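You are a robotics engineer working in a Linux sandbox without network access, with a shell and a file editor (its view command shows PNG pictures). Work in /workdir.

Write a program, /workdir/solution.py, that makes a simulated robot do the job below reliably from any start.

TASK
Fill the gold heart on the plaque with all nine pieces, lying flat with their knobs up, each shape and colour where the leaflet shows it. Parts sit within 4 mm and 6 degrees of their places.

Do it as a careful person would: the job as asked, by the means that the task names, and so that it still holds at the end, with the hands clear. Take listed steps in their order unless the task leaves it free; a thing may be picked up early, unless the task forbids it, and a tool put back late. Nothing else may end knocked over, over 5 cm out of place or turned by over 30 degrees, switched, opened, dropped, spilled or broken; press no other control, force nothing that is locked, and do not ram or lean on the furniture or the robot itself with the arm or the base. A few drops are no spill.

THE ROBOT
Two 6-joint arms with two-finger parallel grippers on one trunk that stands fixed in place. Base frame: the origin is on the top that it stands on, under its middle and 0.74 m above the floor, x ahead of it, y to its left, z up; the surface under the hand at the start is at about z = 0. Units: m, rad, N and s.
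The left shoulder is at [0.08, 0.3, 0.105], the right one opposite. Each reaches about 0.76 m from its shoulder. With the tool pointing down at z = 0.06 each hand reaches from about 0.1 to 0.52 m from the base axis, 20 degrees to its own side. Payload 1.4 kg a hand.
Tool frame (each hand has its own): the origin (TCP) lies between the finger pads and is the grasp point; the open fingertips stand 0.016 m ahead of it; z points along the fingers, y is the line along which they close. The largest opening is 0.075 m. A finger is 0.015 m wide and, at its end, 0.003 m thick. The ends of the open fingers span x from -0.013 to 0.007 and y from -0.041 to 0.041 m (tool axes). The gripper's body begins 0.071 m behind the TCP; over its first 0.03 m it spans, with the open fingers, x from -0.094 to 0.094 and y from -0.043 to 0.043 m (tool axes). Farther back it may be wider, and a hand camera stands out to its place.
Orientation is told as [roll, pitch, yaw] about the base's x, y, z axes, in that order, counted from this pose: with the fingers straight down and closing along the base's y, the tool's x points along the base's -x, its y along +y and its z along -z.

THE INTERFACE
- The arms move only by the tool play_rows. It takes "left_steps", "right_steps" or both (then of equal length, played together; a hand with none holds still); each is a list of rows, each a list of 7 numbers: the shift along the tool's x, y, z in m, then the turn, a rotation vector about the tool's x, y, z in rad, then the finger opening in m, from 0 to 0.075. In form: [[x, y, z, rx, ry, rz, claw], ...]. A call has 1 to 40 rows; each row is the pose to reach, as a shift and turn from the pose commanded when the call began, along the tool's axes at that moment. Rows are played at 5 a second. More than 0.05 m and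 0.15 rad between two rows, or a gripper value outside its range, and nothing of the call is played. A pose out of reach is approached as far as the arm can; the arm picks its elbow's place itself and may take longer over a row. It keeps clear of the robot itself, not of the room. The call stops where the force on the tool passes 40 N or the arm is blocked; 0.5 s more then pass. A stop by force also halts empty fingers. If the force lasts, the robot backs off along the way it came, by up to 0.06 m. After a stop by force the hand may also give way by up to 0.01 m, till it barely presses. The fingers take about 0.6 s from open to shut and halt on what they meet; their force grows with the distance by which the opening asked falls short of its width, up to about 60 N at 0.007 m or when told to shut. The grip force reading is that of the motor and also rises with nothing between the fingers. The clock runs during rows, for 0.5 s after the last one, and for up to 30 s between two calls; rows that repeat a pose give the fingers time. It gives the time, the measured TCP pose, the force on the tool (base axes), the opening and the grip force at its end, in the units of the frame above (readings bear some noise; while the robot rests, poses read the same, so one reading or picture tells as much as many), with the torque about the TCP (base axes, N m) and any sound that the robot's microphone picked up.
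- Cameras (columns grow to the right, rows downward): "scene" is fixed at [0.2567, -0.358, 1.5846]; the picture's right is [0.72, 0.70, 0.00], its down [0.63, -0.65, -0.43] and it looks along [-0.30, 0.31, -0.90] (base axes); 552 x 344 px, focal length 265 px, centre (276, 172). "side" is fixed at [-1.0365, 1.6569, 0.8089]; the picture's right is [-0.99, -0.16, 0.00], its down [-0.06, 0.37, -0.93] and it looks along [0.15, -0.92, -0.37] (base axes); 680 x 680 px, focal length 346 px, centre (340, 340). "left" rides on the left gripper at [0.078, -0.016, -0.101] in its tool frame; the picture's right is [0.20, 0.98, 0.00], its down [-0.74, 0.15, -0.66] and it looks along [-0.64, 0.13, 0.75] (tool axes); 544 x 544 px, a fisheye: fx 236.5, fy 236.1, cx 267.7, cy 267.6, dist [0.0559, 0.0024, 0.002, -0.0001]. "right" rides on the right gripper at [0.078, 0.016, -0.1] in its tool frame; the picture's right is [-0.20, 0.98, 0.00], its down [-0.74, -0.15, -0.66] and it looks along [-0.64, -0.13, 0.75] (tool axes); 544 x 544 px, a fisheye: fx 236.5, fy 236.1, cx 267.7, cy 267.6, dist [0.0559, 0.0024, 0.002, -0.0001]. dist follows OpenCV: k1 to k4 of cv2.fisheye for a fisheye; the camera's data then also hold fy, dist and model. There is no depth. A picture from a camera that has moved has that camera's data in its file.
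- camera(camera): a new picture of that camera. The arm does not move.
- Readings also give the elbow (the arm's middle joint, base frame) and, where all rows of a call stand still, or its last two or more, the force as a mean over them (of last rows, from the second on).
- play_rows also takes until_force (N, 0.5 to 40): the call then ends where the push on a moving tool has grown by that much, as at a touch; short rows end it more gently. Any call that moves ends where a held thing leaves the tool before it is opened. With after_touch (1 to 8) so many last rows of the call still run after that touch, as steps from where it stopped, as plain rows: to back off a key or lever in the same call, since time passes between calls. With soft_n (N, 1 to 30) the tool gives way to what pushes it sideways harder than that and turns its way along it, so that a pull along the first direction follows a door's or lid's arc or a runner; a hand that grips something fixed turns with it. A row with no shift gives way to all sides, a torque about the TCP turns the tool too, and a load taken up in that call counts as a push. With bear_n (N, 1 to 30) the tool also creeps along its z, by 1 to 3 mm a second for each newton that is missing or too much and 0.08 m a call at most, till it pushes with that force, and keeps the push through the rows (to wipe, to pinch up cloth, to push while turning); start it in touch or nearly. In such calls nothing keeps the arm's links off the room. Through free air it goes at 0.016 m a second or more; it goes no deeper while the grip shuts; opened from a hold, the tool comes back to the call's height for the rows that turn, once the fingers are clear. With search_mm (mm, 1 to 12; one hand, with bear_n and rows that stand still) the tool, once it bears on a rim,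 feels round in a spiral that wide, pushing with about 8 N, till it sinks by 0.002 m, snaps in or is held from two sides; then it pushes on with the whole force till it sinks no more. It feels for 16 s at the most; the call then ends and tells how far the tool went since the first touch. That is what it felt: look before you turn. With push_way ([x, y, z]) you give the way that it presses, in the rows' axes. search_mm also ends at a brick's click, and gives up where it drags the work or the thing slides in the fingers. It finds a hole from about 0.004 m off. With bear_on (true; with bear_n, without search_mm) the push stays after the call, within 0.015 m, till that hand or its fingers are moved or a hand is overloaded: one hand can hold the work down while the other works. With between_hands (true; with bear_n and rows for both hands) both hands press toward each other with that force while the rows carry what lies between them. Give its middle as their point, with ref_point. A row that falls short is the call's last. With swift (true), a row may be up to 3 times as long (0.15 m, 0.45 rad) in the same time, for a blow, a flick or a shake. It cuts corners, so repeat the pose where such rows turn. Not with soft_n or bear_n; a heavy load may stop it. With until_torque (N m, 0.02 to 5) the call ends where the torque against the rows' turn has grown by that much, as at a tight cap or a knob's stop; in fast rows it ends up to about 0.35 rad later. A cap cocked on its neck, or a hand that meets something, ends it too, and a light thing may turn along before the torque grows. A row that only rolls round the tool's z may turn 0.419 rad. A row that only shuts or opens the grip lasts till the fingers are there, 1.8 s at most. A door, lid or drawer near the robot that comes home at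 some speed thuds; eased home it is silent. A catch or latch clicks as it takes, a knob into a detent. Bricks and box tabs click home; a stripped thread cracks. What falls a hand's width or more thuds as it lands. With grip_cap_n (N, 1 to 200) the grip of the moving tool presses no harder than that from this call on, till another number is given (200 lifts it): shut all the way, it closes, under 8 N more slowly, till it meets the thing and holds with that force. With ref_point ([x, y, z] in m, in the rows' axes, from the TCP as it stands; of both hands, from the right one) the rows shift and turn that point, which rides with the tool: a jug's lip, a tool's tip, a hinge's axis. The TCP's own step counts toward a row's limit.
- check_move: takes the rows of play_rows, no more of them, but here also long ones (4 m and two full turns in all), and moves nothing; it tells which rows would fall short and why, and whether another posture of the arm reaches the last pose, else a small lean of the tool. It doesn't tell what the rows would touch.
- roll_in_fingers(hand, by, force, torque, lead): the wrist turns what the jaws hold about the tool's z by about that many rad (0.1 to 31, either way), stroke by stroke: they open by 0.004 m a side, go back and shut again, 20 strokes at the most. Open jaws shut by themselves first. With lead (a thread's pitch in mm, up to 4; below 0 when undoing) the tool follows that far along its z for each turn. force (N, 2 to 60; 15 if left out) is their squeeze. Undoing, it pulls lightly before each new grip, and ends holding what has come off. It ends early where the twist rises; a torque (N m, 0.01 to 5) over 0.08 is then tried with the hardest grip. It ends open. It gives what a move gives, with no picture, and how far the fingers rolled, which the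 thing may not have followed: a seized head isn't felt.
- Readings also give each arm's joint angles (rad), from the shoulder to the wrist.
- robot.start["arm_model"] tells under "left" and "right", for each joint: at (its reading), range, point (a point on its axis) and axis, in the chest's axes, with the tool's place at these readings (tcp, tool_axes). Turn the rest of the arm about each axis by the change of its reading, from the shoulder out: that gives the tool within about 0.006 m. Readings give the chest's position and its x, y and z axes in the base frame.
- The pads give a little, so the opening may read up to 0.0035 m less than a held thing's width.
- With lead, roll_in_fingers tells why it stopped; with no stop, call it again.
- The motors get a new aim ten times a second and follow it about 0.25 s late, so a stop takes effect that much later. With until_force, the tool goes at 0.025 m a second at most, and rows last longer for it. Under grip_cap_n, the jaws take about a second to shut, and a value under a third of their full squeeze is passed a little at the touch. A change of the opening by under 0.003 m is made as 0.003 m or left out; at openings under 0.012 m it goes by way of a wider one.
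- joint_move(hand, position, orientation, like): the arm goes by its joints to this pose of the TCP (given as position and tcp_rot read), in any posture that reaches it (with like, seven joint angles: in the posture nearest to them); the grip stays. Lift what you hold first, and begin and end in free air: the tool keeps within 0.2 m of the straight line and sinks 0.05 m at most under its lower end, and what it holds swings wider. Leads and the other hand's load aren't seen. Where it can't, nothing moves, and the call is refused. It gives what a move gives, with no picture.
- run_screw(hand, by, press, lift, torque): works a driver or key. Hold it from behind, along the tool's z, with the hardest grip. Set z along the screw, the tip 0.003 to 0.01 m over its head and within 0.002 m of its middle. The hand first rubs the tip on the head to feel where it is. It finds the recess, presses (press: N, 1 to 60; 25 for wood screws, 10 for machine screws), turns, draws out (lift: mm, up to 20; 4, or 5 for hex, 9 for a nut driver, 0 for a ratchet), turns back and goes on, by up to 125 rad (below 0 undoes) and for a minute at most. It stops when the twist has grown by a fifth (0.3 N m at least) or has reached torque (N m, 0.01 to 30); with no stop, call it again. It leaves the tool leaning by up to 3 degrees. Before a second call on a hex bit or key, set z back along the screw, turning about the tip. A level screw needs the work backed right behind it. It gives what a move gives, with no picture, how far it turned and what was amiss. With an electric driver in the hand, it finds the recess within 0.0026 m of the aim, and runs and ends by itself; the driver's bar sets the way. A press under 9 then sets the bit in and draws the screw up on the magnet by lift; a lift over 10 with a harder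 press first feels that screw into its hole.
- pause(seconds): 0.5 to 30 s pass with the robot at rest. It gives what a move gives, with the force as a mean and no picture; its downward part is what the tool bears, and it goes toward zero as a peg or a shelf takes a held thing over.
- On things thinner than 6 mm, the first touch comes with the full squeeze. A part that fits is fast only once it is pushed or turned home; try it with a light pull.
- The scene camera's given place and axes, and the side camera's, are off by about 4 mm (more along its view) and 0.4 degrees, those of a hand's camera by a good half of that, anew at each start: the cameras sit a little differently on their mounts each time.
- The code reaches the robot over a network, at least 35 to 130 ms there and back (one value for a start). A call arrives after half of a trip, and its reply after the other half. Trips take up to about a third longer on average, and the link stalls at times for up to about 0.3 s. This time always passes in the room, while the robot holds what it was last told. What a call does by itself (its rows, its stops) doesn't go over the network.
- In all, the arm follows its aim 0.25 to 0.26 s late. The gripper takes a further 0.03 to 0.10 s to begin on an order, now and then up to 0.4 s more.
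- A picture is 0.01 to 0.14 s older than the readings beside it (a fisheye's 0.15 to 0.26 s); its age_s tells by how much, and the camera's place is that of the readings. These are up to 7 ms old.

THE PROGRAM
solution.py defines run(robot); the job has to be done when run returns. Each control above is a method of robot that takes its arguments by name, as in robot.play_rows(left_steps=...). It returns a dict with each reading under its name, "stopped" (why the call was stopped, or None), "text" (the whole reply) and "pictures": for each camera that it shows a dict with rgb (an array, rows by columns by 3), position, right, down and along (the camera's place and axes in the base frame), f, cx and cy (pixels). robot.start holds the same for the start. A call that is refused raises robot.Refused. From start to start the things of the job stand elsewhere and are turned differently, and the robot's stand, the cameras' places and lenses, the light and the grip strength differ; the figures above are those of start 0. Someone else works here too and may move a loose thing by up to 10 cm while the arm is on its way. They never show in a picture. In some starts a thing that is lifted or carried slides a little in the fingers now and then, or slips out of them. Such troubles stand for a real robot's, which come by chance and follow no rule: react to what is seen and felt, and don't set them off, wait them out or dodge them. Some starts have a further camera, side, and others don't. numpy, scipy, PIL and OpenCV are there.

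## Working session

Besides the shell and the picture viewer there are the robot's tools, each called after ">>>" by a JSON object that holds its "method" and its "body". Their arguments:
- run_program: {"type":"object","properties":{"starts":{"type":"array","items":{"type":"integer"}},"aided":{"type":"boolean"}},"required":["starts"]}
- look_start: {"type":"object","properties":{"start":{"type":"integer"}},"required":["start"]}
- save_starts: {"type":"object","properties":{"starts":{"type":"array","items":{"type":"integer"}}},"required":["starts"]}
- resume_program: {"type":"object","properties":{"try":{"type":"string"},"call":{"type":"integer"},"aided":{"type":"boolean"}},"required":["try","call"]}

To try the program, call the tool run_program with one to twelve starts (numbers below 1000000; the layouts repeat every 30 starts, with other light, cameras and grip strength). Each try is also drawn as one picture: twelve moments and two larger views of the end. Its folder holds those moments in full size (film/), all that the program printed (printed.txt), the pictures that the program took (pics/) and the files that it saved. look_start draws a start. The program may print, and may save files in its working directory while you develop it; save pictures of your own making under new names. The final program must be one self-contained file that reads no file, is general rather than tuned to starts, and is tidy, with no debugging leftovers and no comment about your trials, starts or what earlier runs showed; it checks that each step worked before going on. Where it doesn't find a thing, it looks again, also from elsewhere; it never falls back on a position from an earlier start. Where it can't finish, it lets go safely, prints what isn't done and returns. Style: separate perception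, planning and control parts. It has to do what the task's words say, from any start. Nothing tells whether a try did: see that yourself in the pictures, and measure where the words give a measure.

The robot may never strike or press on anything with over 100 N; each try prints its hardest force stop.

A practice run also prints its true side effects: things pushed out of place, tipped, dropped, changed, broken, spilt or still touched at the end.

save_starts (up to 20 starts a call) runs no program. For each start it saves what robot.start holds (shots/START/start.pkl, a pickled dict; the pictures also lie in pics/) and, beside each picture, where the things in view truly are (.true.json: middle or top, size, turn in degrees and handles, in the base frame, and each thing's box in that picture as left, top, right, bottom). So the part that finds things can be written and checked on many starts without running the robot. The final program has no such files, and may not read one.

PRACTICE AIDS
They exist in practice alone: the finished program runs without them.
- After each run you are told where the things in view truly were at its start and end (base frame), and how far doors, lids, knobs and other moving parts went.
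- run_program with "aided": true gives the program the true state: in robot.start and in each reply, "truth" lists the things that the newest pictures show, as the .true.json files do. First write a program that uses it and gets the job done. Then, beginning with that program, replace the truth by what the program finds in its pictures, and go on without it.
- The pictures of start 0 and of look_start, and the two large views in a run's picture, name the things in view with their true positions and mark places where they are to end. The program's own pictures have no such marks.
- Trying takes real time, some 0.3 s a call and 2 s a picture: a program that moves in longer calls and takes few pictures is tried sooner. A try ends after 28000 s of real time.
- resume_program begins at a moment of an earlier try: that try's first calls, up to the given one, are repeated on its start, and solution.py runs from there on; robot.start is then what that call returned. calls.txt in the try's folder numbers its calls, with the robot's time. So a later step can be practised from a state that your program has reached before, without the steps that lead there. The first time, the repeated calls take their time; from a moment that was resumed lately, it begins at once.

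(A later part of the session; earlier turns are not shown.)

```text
[335 p126 638s]       flat orange long piece 0.95 0.89 [ -0.4  -1.4   0.9  24.  -19.7   5.4] 1.68
[335 p126 638s]       flat purple slanted piece 0.94 0.91 [ 0.1 -0.1  0.6  3.8  4.3  3.6] 0.71
[335 p126 638s]       flat yellow triangle 0.92 0.85 [  1.   -1.7   0.8   2.2 -13.4   4.7] 1.01
[335 p126 638s]       flat pink quarter 0.99 0.94 [  1.   -2.1   0.5   1.9 -15.6   9.3] 0.99
[335 p126 638s]       flat red quarter 0.98 0.86 [-0.5 -1.4  1.  24.  -3.1 12.4] 1.5
[335 p126 638s]       flat pink wedge 0.92 0.74 [ -1.7  -0.5   0.9  15.9   1.6 -11.2] 1.2
[335 p126 638s]       flat blue quarter 0.97 0.73 [-0.1 -1.3  0.4 17.9 -6.9 -3.5] 1.04
[335 p126 638s]       flat green wedge 0.63 0.45 [-0.8 -2.5  0.7  5.6 33.5  3.6] 1.15
[337 p127 642s]       flat teal square 0.91 0.8 [-0.1 -1.  -0.   4.6 10.1  1. ] 0.32
[337 p127 642s]       flat orange long piece 0.95 0.89 [ -0.2  -1.3   0.6  23.3 -26.5   3.6] 1.44
[337 p127 642s]       flat purple slanted piece 0.95 0.94 [  0.3  -0.2   0.5   0.6 -18.2   3.7] 0.83
[337 p127 642s]       flat yellow triangle 0.93 0.85 [  1.1  -1.5   0.7   5.2 -20.6   3.1] 1.07
[337 p127 642s]       flat pink quarter 0.99 0.93 [ 1.  -2.   0.5 -0.7 -1.  10.5] 0.55
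[337 p127 642s]       flat red quarter 0.96 0.84 [ -0.3  -1.4   1.1  26.  -10.2   5.3] 1.67
[337 p127 642s]       flat pink wedge 0.88 0.75 [ -1.2   0.1   1.1  82.  -43.8  -0.1] 3.13
[337 p127 642s]       flat blue quarter 0.98 0.79 [  0.   -1.2   0.6  24.2 -25.9  -8.3] 1.57
[337 p127 642s]       flat green wedge 0.71 0.58 [-0.4 -2.5  0.5  7.8 -9.5 -4.5] 0.76
All nine pieces lie in the heart.
[338 p127 647s] zeros [array([-26.4,  -1.4, -16.3, -32.4, -38.5,  43.7]), array([-35.7,  14. , -14.5,  12.3, -35.6,  21.4])] real 731.86 cpu 95.16

start 43: the program ran to its end; ended at 888 s after 431 calls; force stops 1, the hardest at 40 N; side effects: none; picture: runs/014_start43/film.png
truly, at the start (base frame, m): heart plaque middle [0.339, -0.056, 0.019], turned -90.0 degrees; teal square piece middle [0.21, 0.18, 0.02], turned 91.0 degrees; orange long piece middle [0.366, -0.425, 0.021], turned -3.0 degrees; purple slanted piece middle [0.498, 0.212, 0.021], turned -83.0 degrees; yellow triangle piece middle [0.222, -0.235, 0.021], turned -49.0 degrees; red quarter piece middle [0.39, -0.238, 0.021], turned -60.0 degrees; pink quarter piece middle [0.295, 0.167, 0.021], turned 164.0 degrees; blue quarter piece middle [0.42, 0.139, 0.021], turned 74.0 degrees; green wedge piece middle [0.494, 0.032, 0.021], turned 90.0 degrees; pink wedge piece middle [0.493, -0.045, 0.021], turned -51.0 degrees; cardboard base middle [0.306, 0.433, 0.005], turned 77.0 degrees; heart mosaic project board middle [0.384, -0.056, 0.005], turned -90.0 degrees; heart mosaic leaflet middle [0.676, -0.08, 0.133], turned -90.0 degrees
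truly, at the end (base frame, m): heart plaque middle [0.339, -0.056, 0.019], turned -90.0 degrees; teal square piece middle [0.297, -0.057, 0.034], turned 90.0 degrees; orange long piece middle [0.348, -0.09, 0.034], turned -90.0 degrees; purple slanted piece middle [0.348, -0.04, 0.034], turned -90.0 degrees; yellow triangle piece middle [0.329, -0.006, 0.034], turned -90.0 degrees; red quarter piece middle [0.388, -0.022, 0.034], turned -89.0 degrees; pink quarter piece middle [0.363, 0.001, 0.034], turned -89.0 degrees; blue quarter piece middle [0.365, -0.114, 0.034], turned -90.0 degrees; green wedge piece middle [0.389, -0.106, 0.034], turned -90.0 degrees; pink wedge piece middle [0.39, -0.072, 0.034], turned -90.0 degrees; cardboard base middle [0.306, 0.433, 0.005], turned 77.0 degrees; heart mosaic project board middle [0.384, -0.056, 0.005], turned -90.0 degrees; red tape gun middle [0.401, 0.738, 0.029], turned 10.0 degrees
      flat pink wedge 0.97 0.8 [-1.3 -0.   0.4  0.1 21.3  0.3] 0.91
[383 p141 787s] ===== green wedge left spot [241.  105.2] cost 7.94
[386 p142 801s] pick change [ 1.9  0.2 -2.2  0.   0.   0.2] 0.92 0.86
[388 p143 805s] grasp miss [-2.9 -2.2  1.2] 0.96 0.67
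[390 p144 808s] grasp miss [ 1.   1.3 -1.1] 0.98 0.7
[393 p145 812s]       held 0.56 0.38 1.0 [-0.9 -0.9  0.8 -0.  -4.6 -5. ]
[395 p146 818s]       held 1.0 0.68 None None
[398 p146 826s] ===== green wedge right spot None cost 1.05
[402 p147 837s] pick change [-3.  -1.6  2.1  0.   0.  -0.7] 0.95 0.86
[404 p148 841s] grasp miss [7.1 0.5 1.2] 1.0 0.45
[406 p149 843s] grasp miss [2.7 0.8 1.6] 1.0 0.48
[408 p150 846s] grasp miss [ 0.7 -1.1  1.7] 1.0 0.55
[411 p151 850s]       held 0.39 0.27 0.91 [ 0.   1.3 -0.7  2.7 10.8 32.9]
[413 p152 854s]       held 0.96 0.68 None None
[415 p153 857s]       held 0.87 0.62 None None
[415 p153 857s]    crossing [ 1.4  2.6  0.5 23.8 -6.   0.4] above 8.44
[416 p153 859s]    crossing [-1.2  1.7 -0.   4.6  8.9 -6.4] above 5.68
[417 p153 861s]    crossing [ 0.5  1.4  0.3 -0.1 -0.3  2.8] above 6.59
[418 p153 864s]    crossing [-0.6 -0.2  0.  -2.7  1.7 -2.4] above 4.45
[419 p154 864s]       held 0.91 0.65 None None
[419 p154 864s]    crossing [-0.6  0.2  0.  -1.6  3.1 -2.1] above 4.77
[420 p154 866s] dipped [ -9.3   1.1   4.5   6.8 171.1  -0.3]
[421 p154 868s] pushed [  2.7  -0.7   5.2  -2.2 171.9  -3.5]
[422 p154 872s] levelled [ 1.4 -0.6  0.2  0.2 12.6 -3.9]
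[423 p155 872s] down [-0.7  0.   0.3 12.3 -4.7 -3.7] 0.53
[430 p157 884s]       flat teal square 0.97 0.89 [ 0.4 -0.5  0.   8.4 -3.6  1.2] 0.32
[430 p157 884s]       flat orange long piece 0.97 0.97 [ 0.2 -0.9  0.5 10.9 -2.3 -2.9] 1.05
[430 p157 884s]       flat purple slanted piece 0.94 0.91 [ 0.7 -0.9  0.2  4.  -1.2  2. ] 0.46
[430 p157 884s]       flat yellow triangle 0.84 0.7 [ 1.2 -2.4  0.5 -3.9 22.8  3.4] 1.0
[430 p157 884s]       flat pink quarter 1.0 0.86 [ 1.5 -2.8  0.8 -9.7 -5.2 19.4] 1.06
[430 p157 884s]       flat red quarter 0.98 0.92 [-0.4 -1.3  1.3 46.5 -2.1 10.8] 2.18
[430 p157 884s]       flat blue quarter 0.97 0.94 [  0.6  -0.7  -0.1  14.3 -19.9  -6.8] 0.45
[430 p157 884s]       flat pink wedge 0.97 0.8 [-1.3  0.2  0.4 -3.1 15.6  1.3] 0.67
[430 p157 884s]       flat green wedge 0.85 0.76 [ -1.7  -0.8   0.7  35.8  43.1 -12.6] 1.88
All nine pieces lie in the heart.
[431 p157 888s] zeros [array([ -5.8,  15.8, -22.5,  54.9, -15.5,  66.7]), array([11. , -2.3,  1.1, 40.5, 52.3, 96.6])] real 904.11 cpu 116.86

start 46: the program ran to its end; ended at 518 s after 255 calls; force stops 0; side effects: none; picture: runs/014_start46/film.png
truly, at the start (base frame, m): heart plaque middle [0.287, 0.036, 0.019], turned -91.0 degrees; teal square piece middle [0.224, 0.282, 0.021], turned -123.0 degrees; orange long piece middle [0.412, -0.298, 0.021], turned 68.0 degrees; purple slanted piece middle [0.398, 0.353, 0.021], turned 108.0 degrees; red quarter piece middle [0.347, -0.153, 0.021], turned -16.0 degrees; pink quarter piece middle [0.235, 0.183, 0.021], turned 82.0 degrees; blue quarter piece middle [0.447, 0.135, 0.021], turned 22.0 degrees; green wedge piece middle [0.344, 0.245, 0.021], turned 34.0 degrees; pink wedge piece middle [0.476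, -0.092, 0.021], turned -56.0 degrees; cardboard base middle [0.266, 0.505, 0.005], turned 89.0 degrees; heart mosaic project board middle [0.332, 0.035, 0.005], turned -91.0 degrees; heart mosaic leaflet middle [0.624, 0.02, 0.133], turned -89.0 degrees
truly, at the end (base frame, m): heart plaque middle [0.287, 0.036, 0.019], turned -91.0 degrees; teal square piece middle [0.244, 0.036, 0.034], turned -91.0 degrees; orange long piece middle [0.294, 0.002, 0.034], turned -91.0 degrees; purple slanted piece middle [0.295, 0.052, 0.034], turned 89.0 degrees; yellow triangle piece middle [0.278, 0.086, 0.034], turned -91.0 degrees; red quarter piece middle [0.337, 0.07, 0.034], turned -91.0 degrees; pink quarter piece middle [0.312, 0.094, 0.034], turned -88.0 degrees; blue quarter piece middle [0.311, -0.022, 0.034], turned -91.0 degrees; green wedge piece middle [0.335, -0.016, 0.034], turned -90.0 degrees; pink wedge piece middle [0.337, 0.02, 0.034], turned -90.0 degrees; cardboard base middle [0.266, 0.505, 0.005], turned 89.0 degrees; heart mosaic project board middle [0.332, 0.035, 0.005], turned -91.0 degrees
 1.1  0.7] 0.45
[227 p84 463s]       flat yellow triangle 0.84 0.68 [  0.6  -1.7   0.3 -13.3  14.3   4. ] 0.62
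[227 p84 463s]       flat pink quarter 0.99 0.81 [-0.2 -1.8  0.7 -0.9  1.7 38.7] 0.73
[227 p84 463s]       flat red quarter 0.99 0.92 [ -0.   -1.    1.2   3.3 -21.3 -12.6] 1.92
[227 p84 463s]       flat blue quarter 0.99 0.99 [-0.6 -1.7  0.4  1.5  3.   0.6] 0.48
[227 p84 463s]       flat pink wedge 0.97 0.85 [ -2.   -0.4   0.1 -19.6  40.2   9.6] 0.9
[227 p84 463s] ===== green wedge left spot None cost 0.96
[230 p85 471s] pick change [ -54.5  -34.4    1.4    0.     0.  -396.5] 0.96 1.0
[230 p85 471s] SETBACK the green wedge needs another grasp
[230 p85 471s] ===== green wedge left spot None cost 0.89
[232 p86 473s] pick change [ 0.2 -0.4  0.   0.   0.  -5.2] 0.97 0.79
[234 p87 476s] grasp miss [-0.6  0.8 -0.6] 0.97 0.59
[237 p88 480s]       held 0.63 0.41 1.0 [ 0.   1.   0.  -0.5 -0.3  9.9]
[239 p89 486s]       held 0.95 0.62 None None
[241 p90 488s]       held 0.93 0.61 None None
[241 p90 488s]    crossing [  1.4  -1.3   0.7 -10.7 -21.3  -5.4] above 8.99
[242 p90 490s]    crossing [ 0.8 -0.8  0.4 -2.2 -2.   0.4] above 4.12
[243 p91 490s]       held 0.84 0.55 0.86 [-0.1 -0.1  0.2 -0.1 -1.7  7.2]
[243 p91 490s]    crossing [ 0.9 -0.7  0.4 -0.7 -2.1 -0.8] above 4.16
[244 p91 493s] dipped [ -7.2  -1.2   3.3  -5.9 158.1  -1.5]
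[245 p91 496s] pushed [  1.   -0.2   2.9  -0.1 174.2   3.4]
[246 p91 502s] levelled [ 1.5 -0.8 -0.8 -5.1 14.1 -1.6]
[247 p92 502s] down [-0.1 -1.4  0.3 19.1  0.8 -1.7] 0.67
[254 p94 512s]       flat teal square 0.99 0.85 [-0.  -1.1  0.2 -9.1  8.1 -0.3] 0.54
[254 p94 512s]       flat orange long piece 0.96 0.96 [ -0.3  -1.3   0.6  19.5 -10.2   3.1] 1.45
[254 p94 512s]       flat purple slanted piece 0.96 0.93 [ 0.2 -1.4  0.5  4.5 -1.1  2.6] 0.71
[254 p94 512s]       flat yellow triangle 0.95 0.87 [ 0.9 -1.8  0.4  7.9 -5.5  2.9] 0.73
[254 p94 512s]       flat pink quarter 1.0 0.94 [-0.3 -2.   0.6  9.  -1.2 35.8] 0.9
[254 p94 512s]       flat red quarter 0.96 0.91 [-1.  -1.3  0.6 -7.2  1.   0.4] 0.81
[254 p94 512s]       flat blue quarter 0.98 0.84 [ -0.1  -1.2   0.5  27.3 -23.3   2.1] 1.52
[254 p94 512s]       flat pink wedge 0.96 0.79 [-1.5 -0.3  0.5 28.5  4.  24.3] 1.02
[254 p94 512s]       flat green wedge 0.93 0.7 [-0.1 -1.8  0.5  1.2  9.1  7.4] 0.63
All nine pieces lie in the heart.
[255 p94 518s] zeros [array([-26.6,  -1.2,  -2.4, -12.1, -15.1,  -6.3]), array([ -7.7,   4. ,  -5.7,  38.6,  44.5, -36.3])] real 646.03 cpu 78.06

start 52: the program ran to its end; ended at 576 s after 270 calls; force stops 0; side effects: none; picture: runs/014_start52/film.png
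truly, at the start (base frame, m): heart plaque middle [0.289, -0.056, 0.019], turned -90.0 degrees; teal square piece middle [0.296, 0.261, 0.021], turned -70.0 degrees; orange long piece middle [0.437, -0.39, 0.021], turned -179.0 degrees; purple slanted piece middle [0.421, 0.252, 0.021], turned -143.0 degrees; yellow triangle piece middle [0.219, -0.358, 0.021], turned 42.0 degrees; red quarter piece middle [0.439, -0.035, 0.021], turned 84.0 degrees; pink quarter piece middle [0.18, 0.114, 0.021], turned 125.0 degrees; blue quarter piece middle [0.449, 0.069, 0.021], turned 76.0 degrees; green wedge piece middle [0.354, 0.16, 0.021], turned 111.0 degrees; pink wedge piece middle [0.431, -0.207, 0.021], turned 40.0 degrees; cardboard base middle [0.267, 0.438, 0.005], turned 80.0 degrees; heart mosaic project board middle [0.334, -0.056, 0.005], turned -90.0 degrees; heart mosaic leaflet middle [0.619, -0.039, 0.133], turned -90.0 degrees; purple paper tube middle [0.322, -0.246, -0.244], turned -90.0 degrees; green paper tube middle [0.322, -0.356, -0.244], turned -90.0 degrees; short divider middle [0.252, 0.204, -0.263], turned -90.0 degrees
truly, at the end (base frame, m): heart plaque middle [0.289, -0.056, 0.019], turned -90.0 degrees; teal square piece middle [0.247, -0.056, 0.034], turned -180.0 degrees; orange long piece middle [0.297, -0.089, 0.034], turned -90.0 degrees; purple slanted piece middle [0.297, -0.039, 0.034], turned 90.0 degrees; yellow triangle piece middle [0.28, -0.006, 0.034], turned -90.0 degrees; red quarter piece middle [0.338, -0.022, 0.034], turned -91.0 degrees; pink quarter piece middle [0.316, 0.003, 0.034], turned -91.0 degrees; blue quarter piece middle [0.314, -0.113, 0.034], turned -90.0 degrees; green wedge piece middle [0.338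, -0.106, 0.034], turned -90.0 degrees; pink wedge piece middle [0.339, -0.071, 0.034], turned -90.0 degrees; cardboard base middle [0.267, 0.438, 0.005], turned 80.0 degrees; heart mosaic project board middle [0.334, -0.056, 0.005], turned -90.0 degrees; red tape gun middle [0.351, 0.738, 0.029], turned 10.0 degrees; green paper tube middle [0.322, -0.356, -0.244], turned -90.0 degrees
3 31.4  4.9] 1.45
[230 p83 492s]       flat pink quarter 1.0 0.91 [ -0.6   0.2   0.9   7.1  11.3 -17.7] 1.25
[230 p83 492s]       flat red quarter 0.98 0.93 [  0.6  -1.3   1.4  25.2 -12.4 -19.3] 2.03
[230 p83 492s]       flat blue quarter 0.88 0.86 [ -0.4  -1.6   1.1  15.7 -18.9  -2.3] 1.7
[230 p83 492s]       flat pink wedge 0.97 0.84 [-2.  -0.6  0.4 -4.  26.7  0.5] 0.94
[230 p83 492s] ===== green wedge left spot [205.  101.2] cost 5.93
[233 p84 503s] pick change [-2.2  1.   0.   0.   0.  -1.5] 0.92 0.82
[235 p85 507s] grasp miss [-0.6  0.7 -0.1] 0.97 0.56
[238 p86 511s]       held 0.15 0.11 1.0 [-0.9 -0.4  0.6  4.6  2.2 -8.8]
[240 p87 517s]       held 0.98 0.68 None None
[243 p87 524s] ===== green wedge right spot None cost 0.87
[247 p88 535s] pick change [-2.4  0.2  4.1  0.   0.   2.9] 0.96 0.86
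[249 p89 538s] grasp miss [ 0.6  1.1 -0.4] 1.0 0.53
[252 p90 542s]       held 0.65 0.48 1.0 [-0.3 -0.8 -0.1  2.   3.4 -0.9]
[254 p91 546s]       held 0.94 0.68 None None
[256 p92 549s]       held 0.92 0.67 None None
[256 p92 549s]    crossing [ 0.7  1.7  0.4 21.3 -7.3  4.8] above 8.01
[257 p92 551s]    crossing [ 0.3 -0.4  0.2  0.3  2.2  2.4] above 5.32
[258 p93 551s]       held 0.92 0.67 None None
[258 p93 551s]    crossing [-0.1  0.3  0.1  2.3  2.7  1.7] above 5.48
[259 p93 553s] dipped [ -9.2   1.8   3.1  17.  166.3   3.5]
[260 p93 556s] pushed [  2.8  -0.6   3.9  -3.5 171.1   1. ]
[261 p93 560s] levelled [ 3.1  0.2 -0.3  1.4 10.9  1.5]
[262 p94 560s] down [-0.9 -1.9 -0.1 10.8 -2.1 -0.1] 0.12
[269 p96 571s]       flat teal square 0.99 0.89 [-0.1 -0.9  0.2 14.5 -3.4 -1.9] 0.69
[269 p96 571s]       flat orange long piece 0.97 0.97 [-0.4 -1.5  0.8  6.2 -8.1 -0.3] 1.02
[269 p96 571s]       flat purple slanted piece 0.95 0.92 [ 0.1 -0.9  0.5  6.5 -0.9  0.8] 0.8
[269 p96 571s]       flat yellow triangle 0.92 0.79 [ 0.5 -1.6  1.   8.5 39.7  2.5] 1.87
[269 p96 571s]       flat pink quarter 1.0 0.91 [ -0.5   0.2   1.    4.7  11.9 -17.6] 1.31
[269 p96 571s]       flat red quarter 0.98 0.93 [  0.6  -1.3   1.4  23.9 -13.1 -22.6] 2.04
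[269 p96 571s]       flat blue quarter 0.9 0.88 [ -0.4  -1.6   1.1  21.8 -17.7  -1.8] 1.95
[269 p96 571s]       flat pink wedge 0.96 0.82 [-1.8 -0.6  0.8 17.7 10.5  3. ] 1.13
[269 p96 571s]       flat green wedge 0.93 0.81 [  0.   -1.6   1.2  59.6 -26.8 -16.4] 2.24
All nine pieces lie in the heart.
[270 p96 576s] zeros [array([  7. ,  -1. ,   1.2, -16.5,  29.9,   0.5]), array([ -6.3,  -5.1,  -0.2, -11.4,  14.2,  24.1])] real 656.2 cpu 76.03

start 56: the program ran to its end; ended at 528 s after 268 calls; force stops 0; side effects: none; picture: runs/014_start56/film.png
truly, at the start (base frame, m): heart plaque middle [0.366, 0.156, 0.019], turned -6.0 degrees; teal square piece middle [0.212, 0.506, 0.021], turned -173.0 degrees; orange long piece middle [0.354, -0.22, 0.021], turned -59.0 degrees; purple slanted piece middle [0.405, 0.529, 0.02], turned 0.0 degrees; yellow triangle piece middle [0.182, 0.109, 0.021], turned -29.0 degrees; red quarter piece middle [0.34, -0.038, 0.021], turned -60.0 degrees; pink quarter piece middle [0.193, 0.333, 0.021], turned 152.0 degrees; blue quarter piece middle [0.462, 0.349, 0.021], turned 125.0 degrees; green wedge piece middle [0.378, 0.308, 0.021], turned -179.0 degrees; pink wedge piece middle [0.437, -0.04, 0.021], turned -155.0 degrees; heart mosaic project board middle [0.334, 0.144, 0.005], turned -90.0 degrees; heart mosaic leaflet middle [0.618, 0.122, 0.133], turned -90.0 degrees; cardboard base middle [0.361, 0.641, 0.005], turned 92.0 degrees; desk caddy project board middle [0.322, 0.144, -0.28], turned -90.0 degrees
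truly, at the end (base frame, m): heart plaque middle [0.366, 0.156, 0.019], turned -6.0 degrees; teal square piece middle [0.362, 0.114, 0.034], turned 84.0 degrees; orange long piece middle [0.4, 0.16, 0.034], turned -6.0 degrees; purple slanted piece middle [0.35, 0.166, 0.034], turned -6.0 degrees; yellow triangle piece middle [0.315, 0.152, 0.034], turned -6.0 degrees; red quarter piece middle [0.338, 0.208, 0.034], turned -6.0 degrees; pink quarter piece middle [0.312, 0.186, 0.034], turned -6.0 degrees; blue quarter piece middle [0.427, 0.175, 0.034], turned -7.0 degrees; green wedge piece middle [0.421, 0.198, 0.034], turned -7.0 degrees; pink wedge piece middle [0.387, 0.204, 0.034], turned -6.0 degrees; heart mosaic project board middle [0.334, 0.144, 0.005], turned -90.0 degrees; cardboard base middle [0.361, 0.641, 0.005], turned 92.0 degrees; heart mosaic leaflet middle [0.618, 0.122, 0.133], turned -90.0 degrees
ce 0.96 0.94 [ 0.4 -1.   0.3 -1.5 -0.5  8. ] 0.37
[241 p89 472s]       flat yellow triangle 0.94 0.81 [  1.3  -1.9   0.2   1.2 -34.3   0.9] 0.62
[241 p89 472s]       flat pink quarter 1.0 0.79 [ 1.  -2.2  0.3 -6.4  0.9 11.2] 0.56
[241 p89 472s]       flat red quarter 0.99 0.95 [  0.1  -1.9   0.5  -4.  -23.3  10. ] 1.29
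[241 p89 472s]       flat blue quarter 0.95 0.86 [ -0.2  -1.1   0.8   4.7  -2.7 -12.1] 0.95
[241 p89 472s]       flat pink wedge 0.98 0.82 [-1.1 -0.6  0.2 -7.9 24.2 -8. ] 0.67
[241 p89 472s] ===== green wedge left spot None cost 2.9
[243 p90 477s] pick change [-0.4 -0.6  0.5  0.   0.  -6.1] 0.93 0.86
[245 p91 481s] grasp miss [ 0.8 -0.7  0.3] 0.94 0.67
[248 p92 485s]       held 0.6 0.36 0.97 [ 0.5  0.7 -0.7 -1.  -1.3 17.2]
[250 p93 492s]       held 0.92 0.55 None None
[252 p94 495s]       held 0.85 0.5 0.87 [-0.2  0.3 -0.7  0.2  1.1 -4.1]
[252 p94 495s]    crossing [  2.7  -1.4   0.7 -24.1  -3.   -9.2] above 8.13
[253 p94 498s]    crossing [ 1.5  0.3  0.4  3.   0.6 -0.7] above 4.29
[254 p94 500s]    crossing [-0.   0.6  0.1  4.   2.4  0. ] above 5.07
[255 p95 500s]       held 0.87 0.52 None None
[255 p95 500s]    crossing [-1.3 -0.  -0.1  2.8  0.4  3.5] above 5.12
[256 p95 502s] dipped [-10.7  -0.9   5.   -2.9 167.    4.3]
[257 p95 503s] dipped [-10.6  -1.4   3.  -10.1 166.3   4.6]
[258 p95 506s] pushed [  1.2   0.1   2.6  -2.8 172.9   5.2]
[259 p95 510s] levelled [ 1.9  0.  -1.3  3.4 12.5  1.9]
[260 p96 510s] down [ -0.4  -1.9  -0.6  13.7 -10.9  -1.3] -0.26
[267 p98 523s]       flat teal square 0.97 0.97 [ -0.   -1.2  -0.2   1.7 -12.3   3. ] 0.24
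[267 p98 523s]       flat orange long piece 0.96 0.94 [ -0.7  -1.5   0.7   9.1 -12.3   0.4] 1.06
[267 p98 523s]       flat purple slanted piece 0.96 0.94 [ 0.1 -1.   0.3  3.5  2.8  6.2] 0.38
[267 p98 523s]       flat yellow triangle 0.93 0.81 [  0.9  -1.7   0.2  -8.6 -24.9  -1.1] 0.77
[267 p98 523s]       flat pink quarter 1.0 0.78 [ 0.8 -2.1  0.4 -7.4  6.9 14. ] 0.7
[267 p98 523s]       flat red quarter 0.99 0.95 [  0.   -1.8   0.6   2.6 -26.   11. ] 1.47
[267 p98 523s]       flat blue quarter 0.78 0.67 [  0.1  -0.9   0.6  -4.7  13.2 -16.6] 1.0
[267 p98 523s]       flat pink wedge 0.97 0.83 [ -1.   -0.5   0.2 -18.2  13.5  -7.7] 0.5
[267 p98 523s]       flat green wedge 0.9 0.67 [ -0.5  -2.5   0.7  12.9 -19.   -3.6] 1.14
All nine pieces lie in the heart.
[268 p98 528s] zeros [array([-13.4,  -7.8,  -5.3, -25.7, -40.2,   1. ]), array([-14.5,  19.9, -27.6,   0.2, -17.1, -21.9])] real 664.17 cpu 80.08

start 57: the program ran to its end; ended at 584 s after 278 calls; force stops 0; side effects: none; picture: runs/014_start57/film.png
truly, at the start (base frame, m): heart plaque middle [0.339, 0.094, 0.019], turned -90.0 degrees; teal square piece middle [0.297, 0.461, 0.021], turned -53.0 degrees; orange long piece middle [0.355, -0.285, 0.022], turned -6.0 degrees; purple slanted piece middle [0.418, 0.47, 0.021], turned -65.0 degrees; yellow triangle piece middle [0.27, -0.129, 0.021], turned 118.0 degrees; red quarter piece middle [0.377, -0.128, 0.021], turned -93.0 degrees; pink quarter piece middle [0.264, 0.296, 0.021], turned -118.0 degrees; blue quarter piece middle [0.496, 0.267, 0.021], turned 41.0 degrees; green wedge piece middle [0.528, 0.055, 0.021], turned 148.0 degrees; pink wedge piece middle [0.49, -0.062, 0.021], turned 41.0 degrees; heart mosaic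 project board middle [0.384, 0.094, 0.005], turned -90.0 degrees; heart mosaic leaflet middle [0.672, 0.162, 0.133], turned -90.0 degrees; cardboard base middle [0.321, 0.594, 0.005], turned 98.0 degrees; desk caddy project board middle [0.372, 0.094, -0.28], turned -90.0 degrees
truly, at the end (base frame, m): heart plaque middle [0.316, 0.088, 0.019], turned -85.0 degrees; teal square piece middle [0.275, 0.085, 0.034], turned -85.0 degrees; orange long piece middle [0.327, 0.056, 0.034], turned -85.0 degrees; purple slanted piece middle [0.324, 0.106, 0.034], turned -85.0 degrees; yellow triangle piece middle [0.304, 0.137, 0.034], turned -85.0 degrees; red quarter piece middle [0.363, 0.126, 0.034], turned -85.0 degrees; pink quarter piece middle [0.338, 0.148, 0.034], turned -85.0 degrees; blue quarter piece middle [0.347, 0.032, 0.034], turned -86.0 degrees; green wedge piece middle [0.369, 0.042, 0.034], turned -86.0 degrees; pink wedge piece middle [0.368, 0.077, 0.034], turned -86.0 degrees; cardboard base middle [0.321, 0.594, 0.005], turned 98.0 degrees; heart mosaic project board middle [0.384, 0.094, 0.005], turned -90.0 degrees; heart mosaic leaflet middle [0.672, 0.162, 0.133], turned -90.0 degrees
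ple slanted piece 0.96 0.93 [ 0.5 -0.   0.5  8.   2.6  9. ] 0.81
[241 p91 505s]       flat yellow triangle 0.96 0.87 [ 1.3 -2.1  0.6 10.5  6.4  6.4] 0.86
[241 p91 505s]       flat pink quarter 1.0 0.96 [ 0.4  0.1  0.6 12.1  8.5  7.2] 1.08
[241 p91 505s]       flat red quarter 0.98 0.93 [ 0.2 -0.7  0.6  1.8  5.5 14. ] 0.76
[241 p91 505s]       flat blue quarter 0.88 0.84 [ 0.8  0.5  0.2 -4.8  0.9 -2.2] 0.33
[241 p91 505s]       flat pink wedge 0.97 0.83 [ -0.8  -0.5   0.7 -16.6  31.   -8.6] 1.32
[241 p91 505s] ===== green wedge left spot [286.1 257.2] cost 8.11
[243 p92 511s] pick change [-1.3 -0.3 -0.5  0.   0.   2.3] 0.97 0.86
[245 p93 515s] grasp miss [0.  1.  0.3] 1.0 0.67
[248 p94 519s]       held 0.44 0.35 0.98 [ -0.2  -1.1   0.9  -2.8  -4.8 -10.6]
[250 p95 523s]       held 0.98 0.77 None None
[253 p95 531s] ===== green wedge left spot None cost 0.96
[256 p96 539s] pick change [ 1.5  0.6 -1.2  0.   0.  -4.3] 0.97 0.82
[258 p97 543s] grasp miss [1.7 2.3 0. ] 0.94 0.52
[261 p98 547s]       held 0.1 0.06 0.98 [-0.8  2.4  0.3 -0.1  3.4 -6.4]
[263 p99 551s]       held 1.0 0.62 None None
[265 p100 554s]       held 0.95 0.59 None None
[265 p100 554s]    crossing [  0.1   1.3   0.5  -5.3 -17.9  -6.2] above 8.08
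[266 p100 556s] dipped [ -8.7   1.2   5.4  -6.2 147.5  -6.6]
[267 p100 558s] dipped [ -7.8   0.7   2.2 -10.8 138.8  -5.5]
[268 p100 562s] pushed [  1.    0.3   3.6   1.  181.1   2. ]
[269 p100 567s] levelled [ 2.6  0.  -0.3 -2.4 13.  -5.5]
[270 p101 567s] down [-0.6 -2.1  0.4 14.8 -2.8 -4.3] 0.69
[277 p103 578s]       flat teal square 0.99 0.83 [ 0.1 -1.  -0.  -1.7 13.7  4. ] 0.42
[277 p103 578s]       flat orange long piece 0.94 0.94 [-0.4 -1.3  0.4 16.9 -8.2 13.5] 1.15
[277 p103 578s]       flat purple slanted piece 0.94 0.91 [ 0.1 -0.   0.3  5.7  1.1  7.9] 0.56
[277 p103 578s]       flat yellow triangle 0.94 0.86 [ 0.8 -1.7  0.5  8.   8.8  8.3] 0.65
[277 p103 578s]       flat pink quarter 0.99 0.95 [ 0.   0.1  0.6 10.  14.9  7.6] 1.08
[277 p103 578s]       flat red quarter 0.97 0.92 [ 0.  -0.8  0.5  6.4 -0.9 14.1] 0.67
[277 p103 578s]       flat blue quarter 0.95 0.85 [ 0.7 -0.4  0.2  3.5  7.3 -1.1] 0.41
[277 p103 578s]       flat pink wedge 0.96 0.83 [ -1.2  -0.4   0.4  -2.5   6.7 -12.8] 0.52
[277 p103 578s]       flat green wedge 0.8 0.59 [-0.7 -2.4  0.4  3.2 31.7  6. ] 0.83
All nine pieces lie in the heart.
[278 p103 584s] zeros [array([13. , -7.8, 12. , 48.7, -2.6, 38.9]), array([ 14.7,  27. , -33.3,  70.3,  37.4,  25.2])] real 688.17 cpu 87.49

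start 59: the program ran to its end; ended at 1015 s after 533 calls; force stops 0; side effects: none; picture: runs/014_start59/film.png
truly, at the start (base frame, m): heart plaque middle [0.289, 0.044, 0.019], turned -90.0 degrees; teal square piece middle [0.243, 0.43, 0.02], turned -39.0 degrees; orange long piece middle [0.438, -0.274, 0.021], turned 179.0 degrees; purple slanted piece middle [0.394, 0.379, 0.021], turned -105.0 degrees; yellow triangle piece middle [0.248, -0.103, 0.021], turned 108.0 degrees; red quarter piece middle [0.46, 0.077, 0.021], turned -145.0 degrees; pink quarter piece middle [0.184, 0.23, 0.021], turned 143.0 degrees; blue quarter piece middle [0.468, 0.169, 0.021], turned 107.0 degrees; green wedge piece middle [0.387, 0.193, 0.021], turned 50.0 degrees; pink wedge piece middle [0.457, -0.033, 0.021], turned -171.0 degrees; heart mosaic project board middle [0.334, 0.044, 0.005], turned -90.0 degrees; cardboard base middle [0.243, 0.529, 0.005], turned 85.0 degrees; heart mosaic leaflet middle [0.619, 0.044, 0.133], turned -90.0 degrees
truly, at the end (base frame, m): heart plaque middle [0.289, 0.044, 0.019], turned -90.0 degrees; teal square piece middle [0.247, 0.043, 0.034], turned -180.0 degrees; orange long piece middle [0.297, 0.01, 0.034], turned -90.0 degrees; purple slanted piece middle [0.298, 0.06, 0.034], turned -90.0 degrees; yellow triangle piece middle [0.279, 0.093, 0.034], turned -90.0 degrees; red quarter piece middle [0.338, 0.077, 0.034], turned -90.0 degrees; pink quarter piece middle [0.313, 0.101, 0.034], turned -89.0 degrees; blue quarter piece middle [0.314, -0.014, 0.034], turned -90.0 degrees; green wedge piece middle [0.338, -0.007, 0.034], turned -90.0 degrees; pink wedge piece middle [0.339,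 0.028, 0.034], turned -90.0 degrees; cardboard base middle [0.243, 0.529, 0.005], turned 85.0 degrees; heart mosaic project board middle [0.334, 0.044, 0.005], turned -90.0 degrees
 flat pink quarter 1.0 0.8 [ 1.7 -2.9  0.4  3.4  3.9 10.9] 0.57
[503 p187 958s]       flat red quarter 0.92 0.85 [ 1.3 -0.5  0.9 43.2 -2.6  2.5] 1.75
[503 p187 958s]       flat blue quarter 0.93 0.79 [ 0.4 -0.7  0.2  7.3  6.1 -4.7] 0.42
[503 p187 958s]       flat pink wedge 0.92 0.79 [-0.7 -0.7  0.8  1.2  4.5  1.4] 0.94
[503 p187 958s] ===== green wedge left spot None cost 1.08
[505 p188 962s] pick change [ 2.1 -9.5  8.7  0.   0.  -1.9] 0.98 0.85
[507 p189 966s] grasp miss [-4.6  0.2  0.5] 0.98 0.65
[509 p190 968s] grasp miss [-0.2  0.9  1.3] 0.93 0.58
[512 p191 972s]       held 0.75 0.5 1.0 [  0.7   0.9  -0.6  -1.6 -16.    9. ]
[514 p192 979s]       held 0.91 0.61 None None
[516 p193 982s]       held 0.98 0.65 None None
[516 p193 982s]    crossing [  2.3   2.7   0.9  -1.8 -20.1  -9.3] above 9.63
[517 p193 984s]    crossing [ 1.4  1.7  0.5  6.6  2.3 -0.2] above 5.8
[518 p193 986s]    crossing [-0.2 -0.1  0.3 -4.   1.8 -1.8] above 5.4
[519 p194 986s]       held 0.95 0.64 None None
[519 p194 986s]    crossing [-0.9 -1.4  0.1 -3.1  3.3  1.6] above 5.2
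[520 p194 988s]    crossing [-0.9 -0.4  0.2 -0.9  3.1  4.1] above 6.04
[521 p195 988s]       held 0.98 0.65 None None
[521 p195 988s]    crossing [-1.  -0.9  0.2 -2.   2.1  4.7] above 6.07
[522 p195 990s] dipped [ -9.5  -2.2   2.1  -8.6 159.9   6.9]
[523 p195 994s] pushed [  0.3  -0.9   3.1   3.9 174.8   4.2]
[524 p195 998s] levelled [ 1.8 -0.8 -0.2 -3.1 10.6 -0.3]
[525 p196 998s] down [-0.1 -1.9  0.5 12.3  0.5 -1.5] 0.78
[532 p198 1010s]       flat teal square 0.99 0.84 [ 0.2 -0.7  0.4  1.8 -1.4  3.5] 0.41
[532 p198 1010s]       flat orange long piece 0.96 0.96 [  0.1  -0.9   0.6  18.8 -12.2   6.2] 1.3
[532 p198 1010s]       flat purple slanted piece 0.95 0.93 [ 0.6 -0.8  0.6  7.1  5.9  4.8] 0.83
[532 p198 1010s]       flat yellow triangle 0.93 0.86 [  1.6  -2.1   0.3   4.6 -28.6   1. ] 0.79
[532 p198 1010s]       flat pink quarter 1.0 0.94 [  1.4  -2.7   0.4   5.6 -10.6  19.9] 0.68
[532 p198 1010s]       flat red quarter 0.94 0.89 [ 0.6 -1.   0.9 20.6 11.  -0.4] 1.45
[532 p198 1010s]       flat blue quarter 0.97 0.82 [  0.2  -1.    0.4   5.1 -10.6  -4.6] 0.61
[532 p198 1010s]       flat pink wedge 0.96 0.83 [-1.3 -0.2  0.8 20.1  0.6  6. ] 1.16
[532 p198 1010s]       flat green wedge 0.72 0.53 [-0.2 -1.9  0.5  0.1 33.8 -1.6] 0.85
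All nine pieces lie in the heart.
[533 p198 1015s] zeros [array([ 22.1,   2.3,  -2.3,  38.8, -22. ,  27.3]), array([ 15.6,   5.5, -12. , -20.6, -19.1,  24.8])] real 1018.63 cpu 140.81

start 33: the program ran to its end; ended at 513 s after 264 calls; force stops 0; side effects: none; picture: runs/014_start33/film.png
truly, at the start (base frame, m): heart plaque middle [0.289, 0.094, 0.019], turned -90.0 degrees; teal square piece middle [0.175, 0.446, 0.021], turned 145.0 degrees; orange long piece middle [0.423, -0.192, 0.021], turned 89.0 degrees; purple slanted piece middle [0.32, 0.441, 0.021], turned -63.0 degrees; red quarter piece middle [0.289, -0.087, 0.021], turned -102.0 degrees; pink quarter piece middle [0.213, 0.291, 0.021], turned 118.0 degrees; blue quarter piece middle [0.469, 0.128, 0.021], turned 174.0 degrees; green wedge piece middle [0.348, 0.243, 0.021], turned 59.0 degrees; pink wedge piece middle [0.47, -0.061, 0.021], turned -156.0 degrees; heart mosaic project board middle [0.334, 0.094, 0.005], turned -90.0 degrees; heart mosaic leaflet middle [0.619, 0.094, 0.133], turned -90.0 degrees; cardboard base middle [0.196, 0.594, 0.005], turned 107.0 degrees; desk caddy project board middle [0.322, 0.094, -0.28], turned -90.0 degrees
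truly, at the end (base frame, m): heart plaque middle [0.289, 0.094, 0.019], turned -90.0 degrees; teal square piece middle [0.247, 0.094, 0.034], turned 90.0 degrees; orange long piece middle [0.297, 0.061, 0.034], turned -90.0 degrees; purple slanted piece middle [0.297, 0.111, 0.034], turned -90.0 degrees; yellow triangle piece middle [0.28, 0.144, 0.034], turned -90.0 degrees; red quarter piece middle [0.338, 0.128, 0.034], turned -90.0 degrees; pink quarter piece middle [0.314, 0.151, 0.034], turned -89.0 degrees; blue quarter piece middle [0.314, 0.036, 0.034], turned -91.0 degrees; green wedge piece middle [0.337, 0.043, 0.034], turned -91.0 degrees; pink wedge piece middle [0.339, 0.079, 0.034], turned -90.0 degrees; cardboard base middle [0.196, 0.594, 0.005], turned 107.0 degrees; heart mosaic project board middle [0.334, 0.094, 0.005], turned -90.0 degrees; heart mosaic leaflet middle [0.619, 0.094, 0.133], turned -90.0 degrees
.   8.1] 0.81
[236 p85 454s]       flat purple slanted piece 0.93 0.85 [ 0.2 -1.2  0.5  5.6 -0.8  6. ] 0.81
[236 p85 454s]       flat yellow triangle 0.85 0.66 [ 0.6 -1.7  0.4 -2.1  9.9  9. ] 0.61
[236 p85 454s]       flat pink quarter 0.98 0.76 [ 0.9 -2.2  0.7 -3.2  9.  12.1] 0.88
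[236 p85 454s]       flat red quarter 0.97 0.81 [  0.9  -2.1   1.5  14.9 -11.9   0.9] 1.94
[236 p85 454s]       flat blue quarter 0.97 0.94 [-0.5 -1.6  0.5 -7.4  2.9  4.5] 0.7
[236 p85 454s]       flat pink wedge 0.93 0.76 [-1.8 -0.7  0.7 11.4 -0.9 -1.2] 0.89
[236 p85 454s] ===== green wedge left spot None cost 0.65
[239 p86 463s] pick change [-2.6  0.8 -2.9  0.   0.  -6.9] 0.98 0.89
[241 p87 467s] grasp miss [-0.9 -2.4  0.2] 0.92 0.55
[244 p88 470s]       held 0.47 0.3 0.98 [ 0.  -2.6  0.7 -3.5  3.9 11.1]
[246 p89 478s]       held 0.98 0.64 None None
[248 p90 480s]       held 0.98 0.64 None None
[248 p90 480s]    crossing [  1.7  -0.3   0.9  -4.5 -30.5  -3.1] above 9.6
[249 p90 482s]    crossing [ 0.6 -1.2  0.5  0.7 -1.9  1.7] above 6.24
[250 p90 484s]    crossing [-0.1 -1.3  0.4 -4.4 -1.8 -0.1] above 6.53
[251 p90 486s]    crossing [-0.5  0.2  0.3  3.6  9.  -1.1] above 5.32
[252 p91 486s]       held 1.0 0.65 None None
[252 p91 486s]    crossing [-0.7 -0.4  0.2  1.6 10.5 -0.6] above 5.3
[253 p91 488s] dipped [ -9.1  -0.5   4.3  -1.6 171.   -0.8]
[254 p91 491s] pushed [  1.3   0.7   1.9   0.8 180.6   2.2]
[255 p91 496s] levelled [ 2.5 -0.9 -0.2 -9.6 10.9 -7.6]
[256 p92 496s] down [ -0.4  -2.4   0.4  18.6   7.2 -10.5] 0.86
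[263 p94 508s]       flat teal square 0.99 0.84 [ 0.1 -1.   0.1 10.4 -6.6  5. ] 0.45
[263 p94 508s]       flat orange long piece 0.96 0.96 [-0.3 -1.4  0.3 14.3 -5.7  5.6] 0.96
[263 p94 508s]       flat purple slanted piece 0.95 0.94 [ 0.2 -1.5  0.4  9.8  2.2  5.6] 0.88
[263 p94 508s]       flat yellow triangle 0.93 0.86 [ 0.8 -1.8  0.4  4.3  4.8  6.6] 0.54
[263 p94 508s]       flat pink quarter 1.0 0.91 [ 0.8 -2.   0.1 -7.6 -6.8 21.6] 0.28
[263 p94 508s]       flat red quarter 0.96 0.91 [  0.   -2.1   0.1 -12.1  -5.4   7.3] 0.47
[263 p94 508s]       flat blue quarter 0.98 0.86 [  0.3  -1.5   0.2  20.1 -18.4 -16.2] 0.94
[263 p94 508s]       flat pink wedge 0.88 0.75 [-1.9 -0.9  0.6  7.4  9.9  7.5] 0.86
[263 p94 508s]       flat green wedge 0.89 0.66 [ -0.1  -2.6   0.3  10.9  16.1 -11.6] 0.7
All nine pieces lie in the heart.
[264 p94 513s] zeros [array([18.3, -3.7,  6.1, 19.3,  3.3, 96.8]), array([ 18.8,  14.9, -21.2,   1.2,  19.7,  32.1])] real 633.34 cpu 72.08

start 35: the program ran to its end; ended at 518 s after 251 calls; force stops 0; side effects: none; picture: runs/014_start35/film.png
truly, at the start (base frame, m): heart plaque middle [0.287, 0.058, 0.019], turned -89.0 degrees; teal square piece middle [0.232, 0.378, 0.021], turned 81.0 degrees; orange long piece middle [0.291, -0.246, 0.021], turned 115.0 degrees; purple slanted piece middle [0.377, 0.437, 0.022], turned 11.0 degrees; red quarter piece middle [0.372, -0.11, 0.021], turned -106.0 degrees; pink quarter piece middle [0.227, 0.231, 0.021], turned 5.0 degrees; blue quarter piece middle [0.458, 0.148, 0.021], turned 135.0 degrees; green wedge piece middle [0.437, 0.261, 0.021], turned 164.0 degrees; pink wedge piece middle [0.455, -0.038, 0.021], turned 161.0 degrees; heart mosaic project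 board middle [0.332, 0.059, 0.005], turned -89.0 degrees; cardboard base middle [0.285, 0.534, 0.005], turned 91.0 degrees; heart mosaic leaflet middle [0.628, 0.04, 0.133], turned -90.0 degrees
truly, at the end (base frame, m): heart plaque middle [0.287, 0.058, 0.019], turned -89.0 degrees; teal square piece middle [0.245, 0.058, 0.034], turned -89.0 degrees; orange long piece middle [0.295, 0.025, 0.034], turned -89.0 degrees; purple slanted piece middle [0.295, 0.075, 0.034], turned -89.0 degrees; yellow triangle piece middle [0.277, 0.108, 0.034], turned -89.0 degrees; red quarter piece middle [0.336, 0.094, 0.034], turned -90.0 degrees; pink quarter piece middle [0.311, 0.116, 0.034], turned -89.0 degrees; blue quarter piece middle [0.313, 0.0, 0.034], turned -90.0 degrees; green wedge piece middle [0.335, 0.009, 0.034], turned -91.0 degrees; pink wedge piece middle [0.337, 0.044, 0.034], turned -89.0 degrees; cardboard base middle [0.285, 0.534, 0.005], turned 91.0 degrees; heart mosaic project board middle [0.332, 0.059, 0.005], turned -89.0 degrees
 446s] pushed [ -0.4   0.3   3.3  12.1 183.2  -7.4]
[219 p81 452s] levelled [ 0.2 -0.1  0.8 -4.1 14.9 -1. ]
[220 p82 452s] down [  0.1  -0.2   1.5   5.4 -14.3   1.3] 1.8
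[227 p84 462s]       flat teal square 0.89 0.81 [ 0.7 -0.3  0.4 13.4 13.6  5.5] 0.89
[227 p84 462s]       flat orange long piece 0.94 0.94 [-0.1 -0.3  0.4  1.  -5.  10.5] 0.62
[227 p84 462s]       flat purple slanted piece 0.93 0.87 [ 0.4 -1.   0.3 -0.9 -0.6  9. ] 0.38
[227 p84 462s]       flat yellow triangle 0.86 0.7 [ 0.9 -1.9  0.4 -5.3 21.  12.6] 0.86
[227 p84 462s]       flat pink quarter 0.99 0.78 [  1.3  -2.8   0.8 -13.8   0.8  20.3] 1.23
[227 p84 462s]       flat red quarter 0.95 0.85 [ -0.3  -1.5   1.2 -12.9  -0.7  13.4] 1.52
[227 p84 462s]       flat blue quarter 0.98 0.98 [ 0.3 -1.   0.8  5.3 -8.3  9.2] 0.98
[227 p84 462s]       flat pink wedge 0.98 0.81 [-1.8  0.   0.3 -6.2 32.2 33.5] 1.0
[227 p84 462s] ===== green wedge left spot None cost 1.85
[230 p85 474s] pick change [ 2.3  0.7 -1.5  0.   0.  -5.3] 0.95 0.88
[232 p86 478s] grasp miss [ 0.7  2.2 -1.2] 0.93 0.65
[235 p87 482s]       held 0.0 0.0 0.93 [-2.6  0.8 -0.8 -1.6  3.3 12.6]
[237 p88 488s]       held 0.93 0.58 None None
[239 p89 490s]       held 0.9 0.56 None None
[239 p89 490s]    crossing [  1.4   0.2   0.7  -5.7 -15.4  -0.4] above 8.21
[240 p89 493s] dipped [ -6.9  -0.5   3.9  -7.4 145.7  -0.1]
[241 p89 496s] pushed [  0.8   0.6   3.2  -0.2 169.4   3.3]
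[242 p89 501s] levelled [ 2.4 -0.4 -0.5 -6.8  8.  -1.3]
[243 p90 501s] down [-0.4 -1.8 -0.6 13.8  8.7 -5.9] -0.26
[250 p92 512s]       flat teal square 0.99 0.83 [ 0.1 -0.9 -0.  31.6 -9.7  2.4] 1.01
[250 p92 512s]       flat orange long piece 0.97 0.97 [-0.4 -1.4  0.6 11.4 -2.7  1.5] 1.17
[250 p92 512s]       flat purple slanted piece 0.96 0.94 [ 0.2 -1.2  0.4  3.3  3.7 -0.3] 0.54
[250 p92 512s]       flat yellow triangle 0.94 0.86 [  0.9  -1.8   0.6  11.4 -10.8   0.9] 1.1
[250 p92 512s]       flat pink quarter 1.0 0.94 [ 0.9 -2.1  0.2 -9.5 -6.8 18.2] 0.46
[250 p92 512s]       flat red quarter 0.91 0.86 [-0.8 -1.2  0.7  0.2 -3.9  1.1] 0.82
[250 p92 512s]       flat blue quarter 0.93 0.78 [ 0.6 -0.7  0.3  2.1  2.7 -7.1] 0.34
[250 p92 512s]       flat pink wedge 0.96 0.82 [-1.5 -0.2  0.5 11.   4.2 19.7] 0.73
[250 p92 512s]       flat green wedge 0.93 0.7 [-0.4 -2.6  0.3 -4.3 25.5 -9. ] 0.76
All nine pieces lie in the heart.
[251 p92 518s] zeros [array([ 34. ,  -3.4,  15.9,  56.2, -25. ,  11.5]), array([ 15.9,  14.9, -13.1,   1. , -24.2,  19.5])] real 652.92 cpu 82.33

start 48: the program ran to its end; ended at 1136 s after 614 calls; force stops 0; side effects: none; picture: runs/014_start48/film.png
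truly, at the start (base frame, m): heart plaque middle [0.289, -0.006, 0.019], turned -90.0 degrees; teal square piece middle [0.175, 0.261, 0.021], turned -7.0 degrees; orange long piece middle [0.3, -0.294, 0.021], turned 105.0 degrees; purple slanted piece middle [0.384, 0.336, 0.021], turned -25.0 degrees; red quarter piece middle [0.445, -0.116, 0.021], turned 177.0 degrees; pink quarter piece middle [0.182, 0.167, 0.021], turned -38.0 degrees; blue quarter piece middle [0.33, 0.186, 0.021], turned -115.0 degrees; green wedge piece middle [0.44, 0.022, 0.021], turned -24.0 degrees; pink wedge piece middle [0.347, -0.206, 0.021], turned -6.0 degrees; cardboard base middle [0.284, 0.497, 0.005], turned 86.0 degrees; heart mosaic project board middle [0.334, -0.006, 0.005], turned -90.0 degrees; heart mosaic leaflet middle [0.624, -0.012, 0.133], turned -89.0 degrees
truly, at the end (base frame, m): heart plaque middle [0.288, -0.006, 0.019], turned -90.0 degrees; teal square piece middle [0.175, 0.261, 0.021], turned -7.0 degrees; orange long piece middle [0.296, -0.04, 0.034], turned -90.0 degrees; purple slanted piece middle [0.297, 0.011, 0.034], turned -90.0 degrees; yellow triangle piece middle [0.28, 0.044, 0.034], turned -90.0 degrees; red quarter piece middle [0.338, 0.028, 0.034], turned -90.0 degrees; pink quarter piece middle [0.314, 0.052, 0.034], turned -89.0 degrees; blue quarter piece middle [0.313, -0.064, 0.034], turned -92.0 degrees; green wedge piece middle [0.338, -0.058, 0.034], turned -91.0 degrees; pink wedge piece middle [0.339, -0.021, 0.034], turned -91.0 degrees; cardboard base middle [0.284, 0.497, 0.005], turned 86.0 degrees; heart mosaic project board middle [0.334, -0.006, 0.005], turned -90.0 degrees
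6s]       flat purple slanted piece 0.96 0.93 [ 0.  -1.2  0.4  1.9 -4.7  1.2] 0.61
[583 p205 1076s]       flat pink quarter 0.99 0.86 [ 0.1 -1.8  0.8 -4.6 -9.1 31.7] 1.04
[583 p205 1076s]       flat red quarter 0.97 0.91 [  0.9  -1.7   1.9  24.1 -14.6 -28.5] 2.51
[583 p205 1076s]       flat blue quarter 0.93 0.93 [ -0.4  -2.    1.3  22.1 -32.   -7.6] 2.22
[583 p205 1076s]       flat pink wedge 0.99 0.85 [ -2.1  -0.7   0.4 -17.1  42.6   6.4] 1.22
[583 p205 1076s] ===== green wedge left spot None cost 2.06
[586 p206 1086s] pick change [ 2.   3.4  0.3  0.   0.  -0.4] 0.96 0.76
[588 p207 1089s] grasp miss [ 5.  -1.2  0.1] 0.92 0.53
[590 p208 1092s] grasp miss [ 1.4 -2.6  1.3] 0.9 0.56
[593 p209 1096s]       held 0.09 0.06 0.98 [ -0.2  -2.5  -0.8   4.    3.4 -10. ]
[595 p210 1099s]       held 0.91 0.61 None None
[597 p211 1102s]       held 0.93 0.62 None None
[597 p211 1102s]    crossing [  3.8   3.7   0.9  -7.2 -21.1  -9.4] above 6.45
[598 p211 1104s]    crossing [ 0.1  2.9  0.3  1.3 -0.3 -4.1] above 6.36
[599 p211 1106s]    crossing [ 2.   2.1  0.5  2.  -0.5  0.6] above 3.8
[600 p211 1108s]    crossing [ 1.4  1.6  0.5  2.6 -2.8 -3.3] above 5.48
[601 p211 1110s]    crossing [ 0.7  1.6  0.4  5.9  2.1 -1.6] above 6.14
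[602 p212 1110s]       held 0.93 0.62 None None
[602 p212 1110s]    crossing [ 0.4  0.6  0.3  7.2  0.9 -0.2] above 6.13
[603 p212 1112s] dipped [ -8.4   0.    3.5   2.7 162.2   0.3]
[604 p212 1115s] pushed [  1.3  -1.1   5.6   3.9 169.    3.2]
[605 p212 1120s] levelled [ 1.4  0.6 -0.7  0.4 14.6 -2.3]
[606 p213 1120s] down [ 0.8 -1.   0.6 17.2 -2.8 -2. ] 0.93
[613 p215 1130s]       flat yellow triangle 0.92 0.84 [ 0.7 -1.5  0.9  0.1 -3.2 -0.2] 0.89
[613 p215 1130s]       flat orange long piece 0.94 0.93 [-0.6 -1.6  0.6 11.5 -6.6  6.8] 1.06
[613 p215 1130s]       flat purple slanted piece 0.96 0.91 [-0.3 -1.1  0.8  8.7 23.5  4.4] 1.32
[613 p215 1130s]       flat pink quarter 1.0 0.99 [ -0.2  -1.5   0.6  11.  -15.5  32.8] 1.04
[613 p215 1130s]       flat red quarter 0.95 0.9 [-0.5 -1.7  1.  15.   8.3 -3. ] 1.41
[613 p215 1130s]       flat blue quarter 0.94 0.78 [ -0.1  -1.8   0.3  11.7 -10.  -17.1] 0.77
[613 p215 1130s]       flat pink wedge 0.96 0.77 [-1.9 -1.2  1.5 37.7 -7.7  7.2] 2.31
[613 p215 1130s]       flat green wedge 0.83 0.61 [  1.5  -1.3   0.5  13.7  -0.8 -19.8] 0.74
Not in place: teal square
[614 p215 1136s] zeros [array([ -5.5,  10.1, -18. ,  18.5,  -6.2, -12.8]), array([-28.7,   0.8,   8.6,  34.9,  -3.1,  51.4])] real 1063.06 cpu 150.3
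```

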